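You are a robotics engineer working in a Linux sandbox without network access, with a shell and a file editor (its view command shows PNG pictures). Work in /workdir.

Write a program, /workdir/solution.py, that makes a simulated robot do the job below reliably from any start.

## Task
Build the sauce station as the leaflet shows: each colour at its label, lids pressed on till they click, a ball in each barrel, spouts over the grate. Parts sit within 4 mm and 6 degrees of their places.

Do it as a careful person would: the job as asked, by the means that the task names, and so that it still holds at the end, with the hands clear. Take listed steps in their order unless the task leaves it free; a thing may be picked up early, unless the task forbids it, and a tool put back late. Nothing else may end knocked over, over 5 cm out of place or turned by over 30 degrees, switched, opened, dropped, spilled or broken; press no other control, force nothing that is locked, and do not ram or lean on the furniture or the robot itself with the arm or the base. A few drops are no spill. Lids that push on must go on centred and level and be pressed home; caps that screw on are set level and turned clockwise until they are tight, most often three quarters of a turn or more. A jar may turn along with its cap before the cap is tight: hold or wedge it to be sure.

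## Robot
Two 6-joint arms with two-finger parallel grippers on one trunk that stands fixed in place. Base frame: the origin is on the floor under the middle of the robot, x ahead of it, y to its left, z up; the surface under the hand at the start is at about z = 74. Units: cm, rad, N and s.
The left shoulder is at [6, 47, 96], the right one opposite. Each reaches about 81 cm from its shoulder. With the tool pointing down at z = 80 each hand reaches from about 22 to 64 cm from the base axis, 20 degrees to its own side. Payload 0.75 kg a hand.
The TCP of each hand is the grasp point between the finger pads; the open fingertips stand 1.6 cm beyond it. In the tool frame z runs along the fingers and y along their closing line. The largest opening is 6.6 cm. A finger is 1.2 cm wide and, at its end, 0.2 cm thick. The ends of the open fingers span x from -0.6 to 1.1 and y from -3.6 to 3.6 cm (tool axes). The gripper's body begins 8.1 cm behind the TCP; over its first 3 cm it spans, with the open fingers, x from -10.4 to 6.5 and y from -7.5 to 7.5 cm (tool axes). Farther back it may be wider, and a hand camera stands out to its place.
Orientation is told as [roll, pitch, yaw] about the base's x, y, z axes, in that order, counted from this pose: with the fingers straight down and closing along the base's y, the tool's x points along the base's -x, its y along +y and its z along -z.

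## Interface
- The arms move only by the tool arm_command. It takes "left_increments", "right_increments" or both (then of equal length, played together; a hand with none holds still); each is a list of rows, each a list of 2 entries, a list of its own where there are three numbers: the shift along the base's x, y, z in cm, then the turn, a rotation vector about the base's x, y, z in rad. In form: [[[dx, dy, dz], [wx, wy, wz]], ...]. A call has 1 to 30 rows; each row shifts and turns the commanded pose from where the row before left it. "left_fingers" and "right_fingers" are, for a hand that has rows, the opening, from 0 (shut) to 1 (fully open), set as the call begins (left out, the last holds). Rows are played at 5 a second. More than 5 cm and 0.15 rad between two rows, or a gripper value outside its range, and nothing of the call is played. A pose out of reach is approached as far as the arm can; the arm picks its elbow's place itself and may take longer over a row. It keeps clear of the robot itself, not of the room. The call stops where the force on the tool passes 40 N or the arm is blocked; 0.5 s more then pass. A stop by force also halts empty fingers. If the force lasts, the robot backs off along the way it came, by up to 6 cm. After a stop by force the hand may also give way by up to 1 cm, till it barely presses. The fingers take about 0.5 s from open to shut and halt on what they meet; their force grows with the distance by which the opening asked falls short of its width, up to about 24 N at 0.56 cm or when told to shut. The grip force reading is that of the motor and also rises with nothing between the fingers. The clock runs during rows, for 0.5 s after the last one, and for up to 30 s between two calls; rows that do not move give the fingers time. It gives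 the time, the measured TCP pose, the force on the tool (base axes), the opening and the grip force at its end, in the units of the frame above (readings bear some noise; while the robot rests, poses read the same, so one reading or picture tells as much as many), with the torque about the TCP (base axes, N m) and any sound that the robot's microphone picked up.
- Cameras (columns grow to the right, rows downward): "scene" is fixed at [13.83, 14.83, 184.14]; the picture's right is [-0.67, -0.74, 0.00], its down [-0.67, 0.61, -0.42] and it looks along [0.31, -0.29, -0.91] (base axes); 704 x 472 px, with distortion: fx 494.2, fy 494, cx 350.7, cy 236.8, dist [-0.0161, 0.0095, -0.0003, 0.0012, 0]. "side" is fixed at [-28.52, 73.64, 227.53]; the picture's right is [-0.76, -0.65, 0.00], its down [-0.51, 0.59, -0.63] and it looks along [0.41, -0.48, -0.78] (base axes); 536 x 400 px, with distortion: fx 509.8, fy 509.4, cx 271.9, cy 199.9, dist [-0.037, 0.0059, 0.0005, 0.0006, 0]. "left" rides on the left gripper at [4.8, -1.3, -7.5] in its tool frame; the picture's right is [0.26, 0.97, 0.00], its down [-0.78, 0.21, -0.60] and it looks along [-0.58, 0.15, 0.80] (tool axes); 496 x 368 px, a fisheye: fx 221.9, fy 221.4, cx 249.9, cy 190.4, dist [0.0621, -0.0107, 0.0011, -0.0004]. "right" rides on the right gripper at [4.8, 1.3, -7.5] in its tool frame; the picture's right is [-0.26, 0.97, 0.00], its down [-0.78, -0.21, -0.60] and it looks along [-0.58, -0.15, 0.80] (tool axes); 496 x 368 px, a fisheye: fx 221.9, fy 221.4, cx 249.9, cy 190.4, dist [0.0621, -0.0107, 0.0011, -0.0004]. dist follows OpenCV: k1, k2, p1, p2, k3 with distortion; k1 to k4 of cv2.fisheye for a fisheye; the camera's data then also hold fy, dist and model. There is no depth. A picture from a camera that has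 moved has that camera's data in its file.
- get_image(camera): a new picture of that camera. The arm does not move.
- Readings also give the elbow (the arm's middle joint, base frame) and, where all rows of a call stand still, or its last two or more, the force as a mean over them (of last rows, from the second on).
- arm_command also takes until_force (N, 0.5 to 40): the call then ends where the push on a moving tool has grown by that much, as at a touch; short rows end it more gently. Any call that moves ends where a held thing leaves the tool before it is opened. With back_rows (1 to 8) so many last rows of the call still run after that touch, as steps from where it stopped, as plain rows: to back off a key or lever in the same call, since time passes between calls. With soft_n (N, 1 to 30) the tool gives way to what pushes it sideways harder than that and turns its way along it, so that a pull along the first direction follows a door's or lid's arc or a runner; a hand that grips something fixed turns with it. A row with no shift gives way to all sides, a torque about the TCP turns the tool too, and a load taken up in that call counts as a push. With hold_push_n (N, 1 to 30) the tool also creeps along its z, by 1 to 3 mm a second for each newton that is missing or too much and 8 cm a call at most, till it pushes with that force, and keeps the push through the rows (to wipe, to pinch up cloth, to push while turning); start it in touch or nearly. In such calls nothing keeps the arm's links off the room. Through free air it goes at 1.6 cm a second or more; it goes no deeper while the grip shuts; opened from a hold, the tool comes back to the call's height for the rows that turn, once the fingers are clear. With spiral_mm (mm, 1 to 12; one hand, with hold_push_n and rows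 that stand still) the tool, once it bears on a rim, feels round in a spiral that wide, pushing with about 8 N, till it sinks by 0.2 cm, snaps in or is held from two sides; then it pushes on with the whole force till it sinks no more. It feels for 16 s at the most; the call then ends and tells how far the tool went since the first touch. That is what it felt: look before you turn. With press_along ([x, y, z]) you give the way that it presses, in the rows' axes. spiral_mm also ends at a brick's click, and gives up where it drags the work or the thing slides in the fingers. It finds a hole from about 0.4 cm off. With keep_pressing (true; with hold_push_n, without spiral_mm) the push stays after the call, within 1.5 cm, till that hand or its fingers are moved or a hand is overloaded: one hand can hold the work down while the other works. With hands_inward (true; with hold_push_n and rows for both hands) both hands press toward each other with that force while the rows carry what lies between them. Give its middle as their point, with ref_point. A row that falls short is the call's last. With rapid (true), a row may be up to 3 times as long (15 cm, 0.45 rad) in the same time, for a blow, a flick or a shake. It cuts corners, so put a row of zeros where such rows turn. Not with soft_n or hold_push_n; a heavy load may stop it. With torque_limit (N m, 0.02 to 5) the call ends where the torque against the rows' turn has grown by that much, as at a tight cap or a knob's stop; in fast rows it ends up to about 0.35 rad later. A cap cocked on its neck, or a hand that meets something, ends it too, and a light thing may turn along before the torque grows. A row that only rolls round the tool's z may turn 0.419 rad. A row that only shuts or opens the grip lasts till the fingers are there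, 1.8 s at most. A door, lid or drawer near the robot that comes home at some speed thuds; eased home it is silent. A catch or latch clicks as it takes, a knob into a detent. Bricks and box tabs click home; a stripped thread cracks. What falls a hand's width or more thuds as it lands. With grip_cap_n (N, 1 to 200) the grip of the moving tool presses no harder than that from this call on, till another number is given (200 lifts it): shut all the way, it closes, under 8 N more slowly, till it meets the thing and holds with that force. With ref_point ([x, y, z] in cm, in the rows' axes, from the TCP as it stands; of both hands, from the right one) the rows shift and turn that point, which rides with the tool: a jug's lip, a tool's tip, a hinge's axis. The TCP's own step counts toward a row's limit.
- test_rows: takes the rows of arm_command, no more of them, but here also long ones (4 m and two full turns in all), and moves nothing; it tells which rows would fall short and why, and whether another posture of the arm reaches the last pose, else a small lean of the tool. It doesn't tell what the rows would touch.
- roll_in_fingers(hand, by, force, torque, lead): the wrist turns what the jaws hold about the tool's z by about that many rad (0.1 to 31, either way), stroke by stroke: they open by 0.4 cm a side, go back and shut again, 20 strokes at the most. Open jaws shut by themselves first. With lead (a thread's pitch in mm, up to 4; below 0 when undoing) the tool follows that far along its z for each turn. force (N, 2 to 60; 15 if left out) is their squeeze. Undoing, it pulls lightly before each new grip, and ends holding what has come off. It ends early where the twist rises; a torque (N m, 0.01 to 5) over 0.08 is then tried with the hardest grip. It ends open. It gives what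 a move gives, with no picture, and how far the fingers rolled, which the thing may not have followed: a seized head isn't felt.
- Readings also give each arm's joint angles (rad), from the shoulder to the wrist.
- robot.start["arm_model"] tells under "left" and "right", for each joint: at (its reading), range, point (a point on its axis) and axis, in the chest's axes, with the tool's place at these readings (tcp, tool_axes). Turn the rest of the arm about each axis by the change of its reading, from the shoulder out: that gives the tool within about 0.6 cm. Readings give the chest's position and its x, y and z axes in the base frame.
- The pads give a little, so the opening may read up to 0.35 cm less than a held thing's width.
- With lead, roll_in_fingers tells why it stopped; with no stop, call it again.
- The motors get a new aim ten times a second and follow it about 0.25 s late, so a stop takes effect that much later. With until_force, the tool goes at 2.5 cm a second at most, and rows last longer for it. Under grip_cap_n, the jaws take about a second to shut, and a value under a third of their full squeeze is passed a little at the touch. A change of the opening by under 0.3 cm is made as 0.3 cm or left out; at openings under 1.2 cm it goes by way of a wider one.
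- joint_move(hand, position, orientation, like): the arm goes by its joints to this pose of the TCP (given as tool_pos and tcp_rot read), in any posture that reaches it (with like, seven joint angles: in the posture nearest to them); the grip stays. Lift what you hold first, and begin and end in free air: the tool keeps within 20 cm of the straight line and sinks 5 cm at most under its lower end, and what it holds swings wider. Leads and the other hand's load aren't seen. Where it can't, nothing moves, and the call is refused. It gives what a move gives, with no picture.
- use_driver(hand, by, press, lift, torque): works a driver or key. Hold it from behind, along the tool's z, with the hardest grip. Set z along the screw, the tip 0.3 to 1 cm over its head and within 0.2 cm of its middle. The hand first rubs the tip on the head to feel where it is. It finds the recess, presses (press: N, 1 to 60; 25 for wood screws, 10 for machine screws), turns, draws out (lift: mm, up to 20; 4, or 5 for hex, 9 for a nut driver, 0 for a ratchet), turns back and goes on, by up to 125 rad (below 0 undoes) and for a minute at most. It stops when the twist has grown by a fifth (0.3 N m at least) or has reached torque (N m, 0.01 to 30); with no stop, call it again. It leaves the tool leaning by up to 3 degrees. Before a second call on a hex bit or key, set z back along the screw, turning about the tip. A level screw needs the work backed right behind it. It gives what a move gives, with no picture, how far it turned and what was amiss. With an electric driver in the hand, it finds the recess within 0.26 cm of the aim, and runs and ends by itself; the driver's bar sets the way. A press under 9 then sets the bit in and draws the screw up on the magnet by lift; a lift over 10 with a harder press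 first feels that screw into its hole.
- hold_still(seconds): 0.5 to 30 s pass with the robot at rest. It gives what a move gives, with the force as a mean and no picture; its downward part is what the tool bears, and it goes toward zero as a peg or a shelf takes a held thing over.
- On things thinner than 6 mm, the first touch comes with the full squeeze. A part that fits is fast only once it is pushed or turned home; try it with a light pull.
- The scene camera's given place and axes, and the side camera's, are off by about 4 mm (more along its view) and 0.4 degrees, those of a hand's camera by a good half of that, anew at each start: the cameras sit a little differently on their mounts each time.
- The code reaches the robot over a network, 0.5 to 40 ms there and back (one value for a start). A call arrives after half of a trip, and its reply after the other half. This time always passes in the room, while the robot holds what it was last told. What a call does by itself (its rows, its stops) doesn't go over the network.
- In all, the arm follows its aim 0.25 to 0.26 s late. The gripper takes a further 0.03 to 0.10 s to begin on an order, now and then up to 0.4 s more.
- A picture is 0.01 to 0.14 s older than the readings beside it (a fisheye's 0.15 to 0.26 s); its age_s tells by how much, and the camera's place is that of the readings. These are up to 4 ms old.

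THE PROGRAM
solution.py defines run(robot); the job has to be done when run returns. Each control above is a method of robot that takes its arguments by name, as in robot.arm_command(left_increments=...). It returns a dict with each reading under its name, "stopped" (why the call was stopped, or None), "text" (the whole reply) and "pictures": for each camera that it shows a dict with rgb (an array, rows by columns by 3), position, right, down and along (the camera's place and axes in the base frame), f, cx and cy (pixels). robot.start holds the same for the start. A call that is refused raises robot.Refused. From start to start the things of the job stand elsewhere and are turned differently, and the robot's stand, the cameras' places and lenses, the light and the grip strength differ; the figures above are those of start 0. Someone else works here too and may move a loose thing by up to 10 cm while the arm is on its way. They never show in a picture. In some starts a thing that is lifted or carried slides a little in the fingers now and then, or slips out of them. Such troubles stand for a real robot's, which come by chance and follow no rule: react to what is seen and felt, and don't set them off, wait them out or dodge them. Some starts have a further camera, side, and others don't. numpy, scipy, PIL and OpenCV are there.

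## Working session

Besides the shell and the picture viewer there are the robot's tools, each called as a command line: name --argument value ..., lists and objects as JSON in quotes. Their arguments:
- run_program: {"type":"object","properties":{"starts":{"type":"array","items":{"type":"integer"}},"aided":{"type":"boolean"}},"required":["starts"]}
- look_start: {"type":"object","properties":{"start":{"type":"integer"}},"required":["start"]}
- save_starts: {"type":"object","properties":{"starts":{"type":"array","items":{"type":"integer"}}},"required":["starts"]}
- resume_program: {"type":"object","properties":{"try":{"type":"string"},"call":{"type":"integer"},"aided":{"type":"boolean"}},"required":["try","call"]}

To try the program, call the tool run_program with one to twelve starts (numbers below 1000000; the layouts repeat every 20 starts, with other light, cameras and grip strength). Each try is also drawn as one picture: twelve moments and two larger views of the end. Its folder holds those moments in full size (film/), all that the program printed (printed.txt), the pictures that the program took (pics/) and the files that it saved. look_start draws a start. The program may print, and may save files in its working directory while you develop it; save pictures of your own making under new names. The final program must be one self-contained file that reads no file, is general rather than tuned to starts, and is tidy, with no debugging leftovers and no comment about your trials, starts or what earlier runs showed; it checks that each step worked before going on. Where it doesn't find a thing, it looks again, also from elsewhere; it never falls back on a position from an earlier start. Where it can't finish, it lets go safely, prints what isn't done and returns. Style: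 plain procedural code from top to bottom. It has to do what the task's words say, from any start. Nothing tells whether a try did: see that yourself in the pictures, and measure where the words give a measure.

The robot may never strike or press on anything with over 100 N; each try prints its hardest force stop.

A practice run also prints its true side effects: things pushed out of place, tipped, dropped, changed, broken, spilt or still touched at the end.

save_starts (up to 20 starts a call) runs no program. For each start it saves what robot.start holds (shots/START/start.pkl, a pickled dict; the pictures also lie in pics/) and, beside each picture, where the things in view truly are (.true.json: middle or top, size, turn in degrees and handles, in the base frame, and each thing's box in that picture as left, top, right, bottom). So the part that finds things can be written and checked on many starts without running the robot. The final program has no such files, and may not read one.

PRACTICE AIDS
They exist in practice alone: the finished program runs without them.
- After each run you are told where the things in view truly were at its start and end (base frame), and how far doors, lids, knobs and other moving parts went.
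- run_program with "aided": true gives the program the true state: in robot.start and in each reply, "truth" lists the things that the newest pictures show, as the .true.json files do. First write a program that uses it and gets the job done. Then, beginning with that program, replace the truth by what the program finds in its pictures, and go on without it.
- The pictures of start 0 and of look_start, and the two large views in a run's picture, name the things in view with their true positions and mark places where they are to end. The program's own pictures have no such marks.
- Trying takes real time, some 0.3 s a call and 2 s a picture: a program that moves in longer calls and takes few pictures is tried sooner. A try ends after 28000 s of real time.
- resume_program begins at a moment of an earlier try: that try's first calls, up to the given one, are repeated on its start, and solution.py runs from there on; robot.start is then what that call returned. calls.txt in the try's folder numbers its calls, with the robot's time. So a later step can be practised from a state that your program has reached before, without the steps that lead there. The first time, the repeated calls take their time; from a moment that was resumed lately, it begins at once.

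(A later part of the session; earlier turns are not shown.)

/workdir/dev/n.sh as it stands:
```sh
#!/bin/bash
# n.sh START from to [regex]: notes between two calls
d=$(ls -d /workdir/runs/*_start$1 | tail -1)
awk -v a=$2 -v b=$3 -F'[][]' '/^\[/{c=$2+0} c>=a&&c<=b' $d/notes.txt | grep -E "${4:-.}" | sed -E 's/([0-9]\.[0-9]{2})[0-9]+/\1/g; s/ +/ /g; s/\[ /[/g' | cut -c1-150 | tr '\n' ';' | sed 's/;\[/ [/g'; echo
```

run_program --starts '[361,368,370,371,364,377]' --aided true

```text
start 361: the program ran to its end; ended at 1575 s after 929 calls; force stops 0; side effects: none; picture: runs/043_start361/film.png
truly, at the start (base frame, cm): sauce station middle [43.6, -4.4, 77.3], turned -88.0 degrees; brown sauce jar middle [53.8, 17.5, 79.4], turned -90.0 degrees; pump barrel middle [40.7, -24.7, 80.4], turned -87.0 degrees; valve ball middle [34.8, 33.2, 75.2], turned -90.0 degrees; pump spring middle [33.2, -25.7, 76.6], turned -87.0 degrees; brown plunger middle [52.0, -37.3, 79.1], turned -87.0 degrees; yellow sauce jar middle [53.8, 34.9, 79.4], turned -90.0 degrees; pump barrel middle [41.0, -31.3, 80.4], turned -87.0 degrees; valve ball middle [34.8, 26.2, 75.2], turned -90.0 degrees; pump spring middle [33.5, -32.1, 76.6], turned -87.0 degrees; yellow plunger middle [51.3, -24.1, 79.1], turned -87.0 degrees; red sauce jar middle [53.8, 26.2, 79.4], turned -90.0 degrees; pump barrel middle [41.4, -37.9, 80.4], turned -87.0 degrees; valve ball middle [34.8, 19.2, 75.2], turned -90.0 degrees; pump spring middle [33.9, -38.4, 76.6], turned -87.0 degrees; red plunger middle [51.6, -30.7, 79.1], turned -87.0 degrees
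truly, at the end (base frame, cm): sauce station middle [36.3, -2.5, 77.3], turned -86.0 degrees; brown sauce jar middle [39.0, 6.3, 80.2], turned -104.0 degrees; pump barrel middle [39.5, -2.4, 82.4], turned -63.0 degrees; valve ball middle [39.0, 6.3, 78.4], turned -109.0 degrees; pump spring middle [39.1, 6.3, 88.9], turned -114.0 degrees; brown plunger middle [36.1, 6.1, 88.4], turned -85.0 degrees; yellow sauce jar middle [39.5, -2.3, 80.2], turned -135.0 degrees; pump barrel middle [39.1, 6.3, 82.4], turned -74.0 degrees; valve ball middle [39.5, -2.3, 78.4], turned -106.0 degrees; pump spring middle [39.6, -2.3, 88.9], turned -59.0 degrees; yellow plunger middle [36.5, -2.5, 88.4], turned -87.0 degrees; red sauce jar middle [40.1, -10.8, 80.2], turned -75.0 degrees; pump barrel middle [40.3, -10.8, 82.4], turned -56.0 degrees; valve ball middle [40.2, -10.7, 78.4], turned -129.0 degrees; pump spring middle [40.4, -10.9, 88.8], turned -57.0 degrees; red plunger middle [37.3, -11.0, 88.3], turned -85.0 degrees
mishap 133 jar 0 the jar is not where it was
mishap 269 lid 2 DROPPED
mishap 772 plunger 1 the plunger does not go in
mishap 790 plunger 1 the plunger does not go in
mishap 808 plunger 1 the plunger does not go in
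mishap 851 plunger 1 the plunger does not go in
The sauce station is built.
calls 929 real 1067 cpu 150

start 368: the program ran to its end; ended at 4116 s after 1451 calls; force stops 0; side effects: none; picture: runs/043_start368/film.png
truly, at the start (base frame, cm): sauce station middle [46.7, -3.8, 77.3], turned -89.0 degrees; brown sauce jar middle [54.3, 16.9, 79.4], turned -89.0 degrees; pump barrel middle [42.3, -26.5, 80.4], turned -94.0 degrees; valve ball middle [35.0, 32.3, 75.2], turned -89.0 degrees; pump spring middle [34.8, -26.5, 76.6], turned -94.0 degrees; brown plunger middle [52.1, -40.4, 79.1], turned -94.0 degrees; yellow sauce jar middle [54.0, 34.3, 79.4], turned -89.0 degrees; pump barrel middle [41.9, -33.1, 80.4], turned -94.0 degrees; valve ball middle [35.1, 25.3, 75.2], turned -89.0 degrees; pump spring middle [34.4, -32.9, 76.6], turned -94.0 degrees; yellow plunger middle [53.0, -27.2, 79.1], turned -94.0 degrees; red sauce jar middle [54.1, 25.6, 79.4], turned -89.0 degrees; pump barrel middle [41.5, -39.7, 80.4], turned -94.0 degrees; valve ball middle [35.2, 18.3, 75.2], turned -89.0 degrees; pump spring middle [34.0, -39.3, 76.6], turned -94.0 degrees; red plunger middle [52.5, -33.8, 79.1], turned -94.0 degrees
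truly, at the end (base frame, cm): sauce station middle [36.6, -3.9, 77.3], turned -89.0 degrees; brown sauce jar middle [39.7, 4.7, 80.2], turned -108.0 degrees; pump barrel middle [39.9, -12.4, 82.4], turned -69.0 degrees; valve ball middle [39.9, -4.0, 78.4], turned -123.0 degrees; pump spring middle [34.8, -25.9, 76.6], turned -93.0 degrees; brown plunger middle [52.1, -39.6, 79.0], turned -94.0 degrees; yellow sauce jar middle [39.9, -3.9, 80.2], turned -140.0 degrees; pump barrel middle [39.6, 4.7, 82.4], turned -29.0 degrees; valve ball middle [29.0, -49.8, 74.8], turned 27.0 degrees; pump spring middle [34.4, -32.2, 76.6], turned -93.0 degrees; yellow plunger middle [52.9, -26.4, 79.0], turned -95.0 degrees; red sauce jar middle [39.8, -12.5, 80.2], turned -79.0 degrees; pump barrel middle [39.9, -3.9, 82.4], turned -59.0 degrees; valve ball middle [39.8, -12.4, 78.4], turned -108.0 degrees; pump spring middle [34.0, -38.4, 76.6], turned -93.0 degrees; red plunger middle [52.5, -33.1, 79.0], turned -93.0 degrees
mishap 61 grate DROPPED
mishap 567 ball 1 DROPPED
mishap 666 ball 1 the ball is not where it was
mishap 704 ball 1 the ball is not where it was
mishap 741 ball 1 the ball is not where it was
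mishap 809 ball 1 the ball is not where it was
mishap 853 ball 1 the ball is not where it was
mishap 940 ball 1 the ball is not where it was
mishap 986 ball 1 the ball is not where it was
mishap 1073 ball 1 the ball cannot be found
mishap 1166 ball 1 the ball cannot be found
mishap 1259 ball 1 the ball cannot be found
mishap 1352 ball 1 the ball cannot be found
mishap 1445 ball 1 the ball cannot be found
Stopped because the ball cannot be found. Steps not done: ball, spring, plunger.
calls 1451 real 2215 cpu 526

start 370: the program ran to its end; ended at 1946 s after 933 calls; force stops 1, the hardest at 46 N; side effects: none; picture: runs/043_start370/film.png
truly, at the start (base frame, cm): sauce station middle [43.7, -4.5, 77.3], turned -86.0 degrees; brown sauce jar middle [48.8, 17.5, 79.4], turned -90.0 degrees; pump barrel middle [37.1, -25.5, 80.4], turned -84.0 degrees; valve ball middle [29.8, 33.2, 75.2], turned -90.0 degrees; pump spring middle [29.7, -26.8, 76.6], turned -84.0 degrees; brown plunger middle [49.1, -37.4, 79.1], turned -84.0 degrees; yellow sauce jar middle [48.8, 34.9, 79.4], turned -90.0 degrees; pump barrel middle [37.8, -32.0, 80.4], turned -84.0 degrees; valve ball middle [29.8, 26.2, 75.2], turned -90.0 degrees; pump spring middle [30.4, -33.2, 76.6], turned -84.0 degrees; yellow plunger middle [47.6, -24.3, 79.1], turned -84.0 degrees; red sauce jar middle [48.8, 26.2, 79.4], turned -90.0 degrees; pump barrel middle [38.5, -38.6, 80.4], turned -84.0 degrees; valve ball middle [29.8, 19.2, 75.2], turned -90.0 degrees; pump spring middle [31.1, -39.5, 76.6], turned -84.0 degrees; red plunger middle [48.4, -30.9, 79.1], turned -84.0 degrees
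truly, at the end (base frame, cm): sauce station middle [36.3, -2.5, 77.3], turned -84.0 degrees; brown sauce jar middle [38.6, 6.3, 80.2], turned -106.0 degrees; pump barrel middle [38.5, 6.3, 82.4], turned -93.0 degrees; pump spring middle [38.6, 6.3, 88.9], turned -111.0 degrees; brown plunger middle [49.7, -36.7, 79.0], turned -101.0 degrees; yellow sauce jar middle [39.5, -2.3, 80.2], turned -125.0 degrees; pump barrel middle [40.4, -10.9, 82.4], turned -61.0 degrees; pump spring middle [36.2, -27.3, 76.1], turned -46.0 degrees; yellow plunger middle [49.5, -23.8, 79.0], turned -97.0 degrees; red sauce jar middle [40.3, -10.8, 80.2], turned -94.0 degrees; pump barrel middle [39.4, -2.3, 82.4], turned -43.0 degrees; pump spring middle [39.4, -2.3, 88.9], turned -50.0 degrees; red plunger middle [49.6, -30.3, 79.0], turned -98.0 degrees; drip grate middle [31.6, -3.0, 76.1], turned 96.0 degrees; brown pump lid middle [38.6, 6.3, 85.4], turned 67.0 degrees; yellow pump lid middle [39.5, -2.3, 85.4], turned 95.0 degrees
mishap 94 jar 1 DROPPED
mishap 346 barrel 1 DROPPED
mishap 489 ball 2 DROPPED
mishap 667 spring 1 DROPPED
mishap 679 spring 1 the spring is not where it was
mishap 689 spring 1 the spring is not where it was
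mishap 699 spring 1 the spring is not where it was
mishap 709 spring 1 the spring is not where it was
mishap 719 spring 1 the spring is not where it was
mishap 729 spring 1 the spring is not where it was
mishap 739 spring 1 the spring is not where it was
mishap 749 spring 1 the spring is not where it was
mishap 788 spring 1 the spring is not where it was
mishap 800 spring 1 the spring is not where it was
mishap 810 spring 1 the spring is not where it was
mishap 822 spring 1 the spring is not where it was
mishap 837 spring 1 the fingers missed the spring
mishap 845 spring 1 the spring is out of reach
mishap 863 spring 1 the fingers do not get round the spring
mishap 877 spring 1 row 5 (right hand): the force on the tool passed its limit at 46 N (the reading
mishap 891 spring 1 the fingers do not get round the spring
mishap 904 spring 1 the fingers missed the spring
mishap 920 spring 1 the fingers missed the spring
mishap 929 spring 1 the spring is out of reach
Stopped because the spring is out of reach. Steps not done: spring, plunger.
calls 933 real 1188 cpu 272

start 371: the program ran to its end; ended at 1387 s after 801 calls; force stops 0; side effects: none; picture: runs/043_start371/film.png
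truly, at the start (base frame, cm): sauce station middle [41.3, -3.7, 77.3], turned -96.0 degrees; brown sauce jar middle [56.2, 17.2, 79.4], turned -91.0 degrees; pump barrel middle [42.5, -26.6, 80.4], turned -97.0 degrees; valve ball middle [37.4, 33.1, 75.2], turned -91.0 degrees; pump spring middle [35.0, -26.2, 76.6], turned -97.0 degrees; brown plunger middle [51.4, -41.1, 79.1], turned -97.0 degrees; yellow sauce jar middle [56.4, 34.6, 79.4], turned -91.0 degrees; pump barrel middle [41.6, -33.2, 80.4], turned -97.0 degrees; valve ball middle [37.3, 26.1, 75.2], turned -91.0 degrees; pump spring middle [34.2, -32.6, 76.6], turned -97.0 degrees; yellow plunger middle [53.0, -28.0, 79.1], turned -97.0 degrees; red sauce jar middle [56.3, 25.9, 79.4], turned -91.0 degrees; pump barrel middle [40.8, -39.7, 80.4], turned -97.0 degrees; valve ball middle [37.3, 19.1, 75.2], turned -91.0 degrees; pump spring middle [33.4, -38.9, 76.6], turned -97.0 degrees; red plunger middle [52.2, -34.5, 79.1], turned -97.0 degrees
truly, at the end (base frame, cm): sauce station middle [38.6, -2.9, 77.3], turned -85.0 degrees; brown sauce jar middle [41.0, 6.0, 80.2], turned -104.0 degrees; pump barrel middle [42.7, -11.1, 82.4], turned -85.0 degrees; pump spring middle [41.1, 6.2, 88.9], turned -131.0 degrees; brown plunger middle [38.0, 5.7, 88.4], turned -83.0 degrees; yellow sauce jar middle [41.9, -2.6, 80.2], turned -134.0 degrees; pump barrel middle [41.0, 6.1, 82.4], turned -96.0 degrees; pump spring middle [41.8, -2.5, 88.9], turned -65.0 degrees; yellow plunger middle [38.8, -2.8, 88.4], turned -84.0 degrees; red sauce jar middle [42.6, -11.1, 80.2], turned -74.0 degrees; pump barrel middle [41.8, -2.5, 82.4], turned -50.0 degrees; pump spring middle [42.7, -11.0, 88.9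], turned -73.0 degrees; red plunger middle [39.6, -11.3, 88.4], turned -85.0 degrees; drip grate middle [34.0, -3.3, 76.1], turned 95.0 degrees; brown pump lid middle [41.0, 6.0, 85.4], turned 75.0 degrees; yellow pump lid middle [41.9, -2.6, 85.4], turned 86.0 degrees
mishap 391 barrel 2 DROPPED
mishap 615 spring 1 the spring is not where it was
mishap 622 spring 1 the spring is not where it was
The sauce station is built.
calls 801 real 869 cpu 111

start 364: the program ran to its end; ended at 1275 s after 640 calls; force stops 1, the hardest at 40 N; side effects: none; picture: runs/043_start364/film.png
truly, at the start (base frame, cm): sauce station middle [56.3, -4.6, 77.3], turned 91.0 degrees; brown sauce jar middle [61.9, 17.9, 79.4], turned -89.0 degrees; pump barrel middle [48.0, -26.2, 80.4], turned -95.0 degrees; valve ball middle [42.7, 33.4, 75.2], turned -89.0 degrees; pump spring middle [40.4, -26.0, 76.6], turned -95.0 degrees; brown plunger middle [57.3, -40.4, 79.1], turned -95.0 degrees; yellow sauce jar middle [61.7, 35.3, 79.4], turned -89.0 degrees; pump barrel middle [47.4, -32.8, 80.4], turned -95.0 degrees; valve ball middle [42.8, 26.4, 75.2], turned -89.0 degrees; pump spring middle [39.9, -32.4, 76.6], turned -95.0 degrees; yellow plunger middle [58.5, -27.2, 79.1], turned -95.0 degrees; red sauce jar middle [61.8, 26.6, 79.4], turned -89.0 degrees; pump barrel middle [46.7, -39.4, 80.4], turned -95.0 degrees; valve ball middle [42.9, 19.4, 75.2], turned -89.0 degrees; pump spring middle [39.3, -38.8, 76.6], turned -95.0 degrees; red plunger middle [57.9, -33.8, 79.1], turned -95.0 degrees
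truly, at the end (base frame, cm): sauce station middle [46.3, -2.7, 77.3], turned -2.0 degrees; brown sauce jar middle [37.9, 0.8, 80.2], turned -111.0 degrees; pump barrel middle [46.6, 0.5, 82.4], turned -60.0 degrees; valve ball middle [42.7, 33.4, 75.2], turned -89.0 degrees; pump spring middle [40.4, -25.8, 76.6], turned -95.0 degrees; brown plunger middle [57.3, -40.1, 79.0], turned -95.0 degrees; yellow sauce jar middle [46.5, 0.4, 80.2], turned -133.0 degrees; pump barrel middle [55.2, 0.1, 82.4], turned -31.0 degrees; valve ball middle [42.8, 26.4, 75.2], turned -89.0 degrees; pump spring middle [39.9, -32.2, 76.6], turned -95.0 degrees; yellow plunger middle [58.5, -27.0, 79.0], turned -94.0 degrees; red sauce jar middle [55.1, 0.2, 80.2], turned -56.0 degrees; pump barrel middle [44.3, -16.2, 75.6], turned -124.0 degrees; valve ball middle [42.9, 19.4, 75.2], turned -89.0 degrees; pump spring middle [39.3, -38.6, 76.6], turned -95.0 degrees; red plunger middle [57.9, -33.5, 79.0], turned -95.0 degrees
mishap 119 grate row 6 (right hand): the held thing left the tool
mishap 300 lid 0 the lid is not where it was
mishap 513 barrel 2 DROPPED
mishap 524 barrel 2 the barrel is out of reach
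mishap 536 barrel 2 the barrel is not where it was
mishap 545 barrel 2 the barrel is out of reach
mishap 555 barrel 2 the barrel is not where it was
mishap 567 barrel 2 the barrel is not where it was
mishap 578 barrel 2 the barrel is not where it was
mishap 590 barrel 2 the barrel is not where it was
mishap 601 barrel 2 the barrel is not where it was
mishap 612 barrel 2 the barrel is not where it was
mishap 623 barrel 2 the barrel is not where it was
mishap 635 barrel 2 the barrel is not where it was
Stopped because the barrel is not where it was. Steps not done: barrel, ball, spring, plunger.
calls 640 real 725 cpu 135

start 377: the program ran to its end; ended at 1438 s after 734 calls; force stops 0; side effects: none; picture: runs/043_start377/film.png
truly, at the start (base frame, cm): sauce station middle [49.6, -2.9, 77.3], turned 14.0 degrees; brown sauce jar middle [54.0, 17.9, 79.4], turned -91.0 degrees; pump barrel middle [42.3, -22.7, 80.4], turned -89.0 degrees; valve ball middle [35.3, 33.9, 75.2], turned -91.0 degrees; pump spring middle [34.8, -23.4, 76.6], turned -89.0 degrees; brown plunger middle [53.2, -35.7, 79.1], turned -89.0 degrees; yellow sauce jar middle [54.3, 35.2, 79.4], turned -91.0 degrees; pump barrel middle [42.4, -29.3, 80.4], turned -89.0 degrees; valve ball middle [35.2, 26.9, 75.2], turned -91.0 degrees; pump spring middle [34.9, -29.8, 76.6], turned -89.0 degrees; yellow plunger middle [52.9, -22.5, 79.1], turned -89.0 degrees; red sauce jar middle [54.2, 26.6, 79.4], turned -91.0 degrees; pump barrel middle [42.6, -35.9, 80.4], turned -89.0 degrees; valve ball middle [35.0, 19.9, 75.2], turned -91.0 degrees; pump spring middle [35.1, -36.2, 76.6], turned -89.0 degrees; red plunger middle [53.0, -29.1, 79.1], turned -89.0 degrees
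truly, at the end (base frame, cm): sauce station middle [45.4, -3.7, 77.3], turned -4.0 degrees; brown sauce jar middle [37.1, 0.0, 80.2], turned -112.0 degrees; pump barrel middle [45.7, -0.6, 82.4], turned -46.0 degrees; valve ball middle [37.0, 0.0, 78.4], turned -123.0 degrees; pump spring middle [54.1, -1.5, 89.0], turned -123.0 degrees; brown plunger middle [53.1, -35.2, 79.0], turned -89.0 degrees; yellow sauce jar middle [45.7, -0.7, 80.2], turned -135.0 degrees; pump barrel middle [54.2, -1.4, 82.5], turned -33.0 degrees; valve ball middle [45.7, -0.6, 78.4], turned -120.0 degrees; pump spring middle [45.7, -0.6, 88.9], turned -127.0 degrees; yellow plunger middle [52.7, -21.9, 79.0], turned -89.0 degrees; red sauce jar middle [54.2, -1.3, 80.2], turned -144.0 degrees; pump barrel middle [37.0, -0.1, 82.4], turned -53.0 degrees; valve ball middle [54.2, -1.3, 78.5], turned -98.0 degrees; pump spring middle [39.6, -25.0, 76.1], turned -144.0 degrees; red plunger middle [52.9, -28.5, 79.0], turned -90.0 degrees
mishap 136 jar 1 the jar is not where it was
mishap 652 spring 2 DROPPED
mishap 660 spring 2 the spring is out of reach
mishap 667 spring 2 the spring is out of reach
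mishap 674 spring 2 the spring is out of reach
mishap 681 spring 2 the spring is out of reach
mishap 688 spring 2 the spring is out of reach
mishap 695 spring 2 the spring is out of reach
mishap 702 spring 2 the spring is out of reach
mishap 709 spring 2 the spring is out of reach
mishap 716 spring 2 the spring is out of reach
mishap 723 spring 2 the spring is out of reach
mishap 730 spring 2 the spring is out of reach
Stopped because the spring is out of reach. Steps not done: spring, plunger.
calls 734 real 885 cpu 171
```

```bash
cd /workdir; tail -3 runs/035_start339/calls.txt; for r in 020 021 022 023 025 029 032 033 034 035 037 038 043; do n=$(ls -d runs/${r}_start* | wc -l); echo "run $r n=$n: $(grep -l -E 'left the tool' runs/${r}_start*/calls.txt runs/${r}_start*/notes.txt 2>/dev/null | tr '\n' ' ')"; done; grep -h -E "MISHAP.*(left the tool|slipped out)" runs/0{2,3,4}*/notes.txt | sed -E 's/\[[0-9]+\] MISHAP //' | cut -c1-80 | sort | uniq -c
```

```text
778 1502.9 s arm_command
779 1504.0 s arm_command
780 1505.2 s arm_command
run 020 n=4: 
run 021 n=6: runs/021_start172/notes.txt runs/021_start174/notes.txt 
run 022 n=8: runs/022_start168/notes.txt 
run 023 n=12: runs/023_start201/notes.txt 
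run 025 n=12: 
run 029 n=12: 
run 032 n=6: 
run 033 n=3: 
run 034 n=12: 
run 035 n=12: 
run 037 n=4: runs/037_start345/notes.txt 
run 038 n=4: runs/038_start353/notes.txt 
run 043 n=6: runs/043_start364/notes.txt 
      1 barrel 1 stopped in row 3 (right hand): the held thing left the tool; the comman
      1 barrel 2 stopped in row 5 (right hand): the held thing left the tool; the comman
      1 barrel 2 stopped in row 6 (right hand): the held thing left the tool; the comman
      1 grate stopped in row 10 (right hand): the held thing left the tool; the commande
      1 grate stopped in row 5 (right hand): the held thing left the tool; the commanded
      1 grate stopped in row 6 (right hand): the held thing left the tool; the commanded
      1 jar 2 stopped in row 7 (left hand): the held thing left the tool; the commanded 
      1 spring 0 stopped in row 8 (right hand): the held thing left the tool; the comman
      1 spring 2 the spring slipped out
```

```bash
cd /workdir && dev/n.sh 364 513 570 'MISHAP|search|plan|before|flange|missing' | cut -c1-2500; echo; dev/n.sh 370 667 930 'MISHAP|search|plan|before|grip |down' | cut -c1-5000; echo;  dev/n.sh 377 652 670 'MISHAP|search|plan|before'; ./py dev/see.py runs/043_start364 4 380 522:barrel_2:14+ 535:barrel_2:14+ 544:barrel_2:14+ 566:barrel_2:14+ @runs/043_start370 676:spring_1:12+ 679:spring_1:12+ 830:spring_1:12+ 858:spring_1:12+ @runs/043_start377 658:spring_2:12+ 665:spring_2:12+ @runs/043_start368 570 666
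```

```text
[513] MISHAP barrel 2 DROPPED [524] missing barrel 2 -0.13 [524] search barrel 2 right camera [0.22 0.2 0.18 0.13] [47.46 -24.78 74.32] [524] search barrel 2 right camera [1.08 1.06 1.04 1.03] [48.7 -20.69 75.13] [524] plan barrel 2 right inf 110. 0 [524] plan barrel 2 left inf 110. 0 [524] MISHAP barrel 2 the barrel is out of reach [533] search barrel 2 right camera [1.11 1.1 1.09 1.07] [48.83 -20.74 75.07] [533] plan barrel 2 right 14.1 80. 0 [536] flange 16.05 0.24 [536] before barrel 2 0.95 [536] flange 16.05 0.24 [536] MISHAP barrel 2 the barrel is not where it was [545] search barrel 2 right camera [1.06 1.04 1.03 1.02] [39.72 -12.86 75.09] [545] plan barrel 2 right inf 110. 0 [545] plan barrel 2 left inf 110. 0 [545] MISHAP barrel 2 the barrel is out of reach [552] search barrel 2 right camera [1.17 1.15 1.15 1.01] [48.84 -20.66 75.01] [552] plan barrel 2 right 13.92 80. 0 [555] flange 15.82 0.23 [555] before barrel 2 0.95 [555] flange 15.82 0.23 [555] MISHAP barrel 2 the barrel is not where it was [564] search barrel 2 right camera [1.08 1.07 1.06 1.04] [39.54 -12.67 75.12] [564] plan barrel 2 right 8.7 80. 0 [567] flange 16.48 -0.05 [567] before barrel 2 0.98 [567] flange 16.48 -0.05 [567] MISHAP barrel 2 the barrel is not where it was;

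[667] MISHAP spring 1 DROPPED [676] search spring 1 right camera [0.46 0.45 0.44 0.43] [33.19 -29.51 74.29] [676] search spring 1 right camera [0.47 0.46 0.46 0.45] [33.21 -29.5 74.29] [676] plan spring 1 right 1.6 5. 1 [679] before spring 1 0.19 [679] MISHAP spring 1 the spring is not where it was [686] search spring 1 right camera [0.4 0.4 0.4 0.38] [33.74 -28.82 74.29] [686] plan spring 1 right 1.68 5. 1 [689] before spring 1 0.26 [689] MISHAP spring 1 the spring is not where it was [696] search spring 1 right camera [0.47 0.47 0.46 0.46] [33.55 -28.99 74.31] [696] plan spring 1 right 1.67 5. 1 [699] before spring 1 0.29 [699] MISHAP spring 1 the spring is not where it was [706] search spring 1 right camera [0.43 0.43 0.42 0.41] [33.59 -28.94 74.31] [706] plan spring 1 right 1.69 5. 1 [709] before spring 1 0.24 [709] MISHAP spring 1 the spring is not where it was [716] search spring 1 right camera [0.41 0.34 0.34 0.34] [33.57 -28.98 74.31] [716] plan spring 1 right 1.65 5. 1 [719] before spring 1 0.26 [719] MISHAP spring 1 the spring is not where it was [726] search spring 1 right camera [0.43 0.37 0.36 0.36] [33.63 -28.99 74.3 ] [726] plan spring 1 right 1.65 5. 1 [729] before spring 1 0.26 [729] MISHAP spring 1 the spring is not where it was [736] search spring 1 right camera [0.38 0.32 0.32 0.31] [33.66 -28.96 74.3 ] [736] plan spring 1 right 1.71 5. 1 [739] before spring 1 0.24 [739] MISHAP spring 1 the spring is not where it was [746] search spring 1 right camera [0.46 0.35 0.34 0.34] [33.65 -28.95 74.29] [746] plan spring 1 right 1.69 5. 1 [749] before spring 1 0.28 [749] MISHAP spring 1 the spring is not where it was [756] search spring 1 right camera [0.4 0.37 0.36 0.36] [36. -26.14 75.71] [756] plan spring 2 right 1.77 5. 1 [759] before spring 2 0.49 [761] before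 spring 2 0.53 [762] down [0.04 0.01 0.02] [762] at grip [-0.04 -0.01 -0.01] [763] grip spring 3.2 [784] plan spring 1 right 12.5 50. 2 [788] before spring 1 0.3 [788] MISHAP spring 1 the spring is not where it was [797] search spring 1 right camera [0.45 0.44 0.44 0.42] [33.5 -29.09 74.29] [797] plan spring 1 right 1.62 5. 2 [800] before spring 1 0.26 [800] MISHAP spring 1 the spring is not where it was [807] search spring 1 right camera [0.44 0.44 0.44 0.43] [33.33 -29.29 74.29] [807] plan spring 1 right 1.62 5. 2 [810] before spring 1 0.21 [810] MISHAP spring 1 the spring is not where it was [817] search spring 1 right camera [0.38 0.37 0.36 0.35] [32.76 -26.87 75.89] [817] plan spring 1 right 10.28 80. 2 [820] before spring 1 0.31 [822] before spring 1 0.29 [822] MISHAP spring 1 the spring is not where it was [830] search spring 1 right camera [0.4 0.39 0.39 0.39] [32.76 -26.87 75.89] [830] plan spring 1 right 10.2 80. 2 [833] before spring 1 0.33 [835] before spring 1 0.33 [836] down [-0. -0.03 0.06] [836] at grip [-0.01 -0.02 -0.07] [837] grip spring 2.52 [837] MISHAP spring 1 the fingers missed the spring [845] search spring 1 right camera [0.63 0.55 0.46 0.45] [31.8 -27.82 75.92] [845] plan spring 1 right inf 110. 2 [845] plan spring 1 left inf 110. 2 [845] MISHAP spring 1 the spring is out of reach [852] search spring 1 right camera [0.55 0.54 0.52 0.48] [35.8 -29.96 75.93] [852] plan spring 1 right 7.76 50. 2 [855] before spring 1 0.46 [857] before spring 1 0.46 [863] down [-0.02 -0.27 6.04] [863] MISHAP spring 1 the fingers do not get round the spring [866] plan spring 1 right 7.79 50. 2 [869] before spring 1 0.44 [871] before spring 1 0.46 [877] MISHAP spring 1 stopped in row 5 (right hand): the force on the tool passed its limit at 46 N (the readings are from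 after the stop); the comman [880] plan spring 1 right 7.54 50. 2 [883] before spring 1 0.48 [885] before spring 1 0.48 [891] down [0.3 0.41 2.32] [891] MISHAP spring 1 the fingers do not get round the spring [894] plan spring 1 right 5.59 50. 2 [898] before spring 1 0.53 [900] before spring 1 0.54 [903] down [-0.01 0.05 -0.18] [903] at grip [0.14 0.06 0.1 ] [904] grip spring 0. [904] MISHAP spring 1 the fingers missed the spring [913] search spring 1 right camera [0.21 0.21 0.21 0.2 ] [35.91 -28.98 74.28] [913] search spring 1 right camera [0.66 0.66 0.64 0.64] [26.42 -24.75 75.86] [913] plan spring 1 right 4.24 70. 2 [916] before spring 1 0.41 [918] before spring 1 0.42 [919] down [0.05 -0.07 -0.14] [919] at grip [-0.09 -0.07 0.12] [920] grip spring 0. [920] MISHAP spring 1 the fingers missed the spring [929] search spring 1 right camera [0.58 0.58 0.57 0.57] [28.98 -25.01 75.52] [929] plan spring 1 right inf 110. 2 [929] plan spring 1 left inf 110. 2 [929] MISHAP spring 1 the spring is out of reach;

[652] MISHAP spring 2 DROPPED [660] search spring 2 right camera [0.28 0.27 0.26 0.26] [39.2 -25.3 74.46] [660] search spring 2 right camera [0.59 0.59 0.59 0.59] [41.04 -26.34 76.09] [660] plan spring 2 right inf 110. 0 [660] plan spring 2 left inf 110. 0 [660] MISHAP spring 2 the spring is out of reach [667] search spring 2 right camera [0.66 0.66 0.65 0.65] [38.2 -23.05 76.03] [667] plan spring 2 right inf 110. 0 [667] plan spring 2 left inf 110. 0 [667] MISHAP spring 2 the spring is out of reach;
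```

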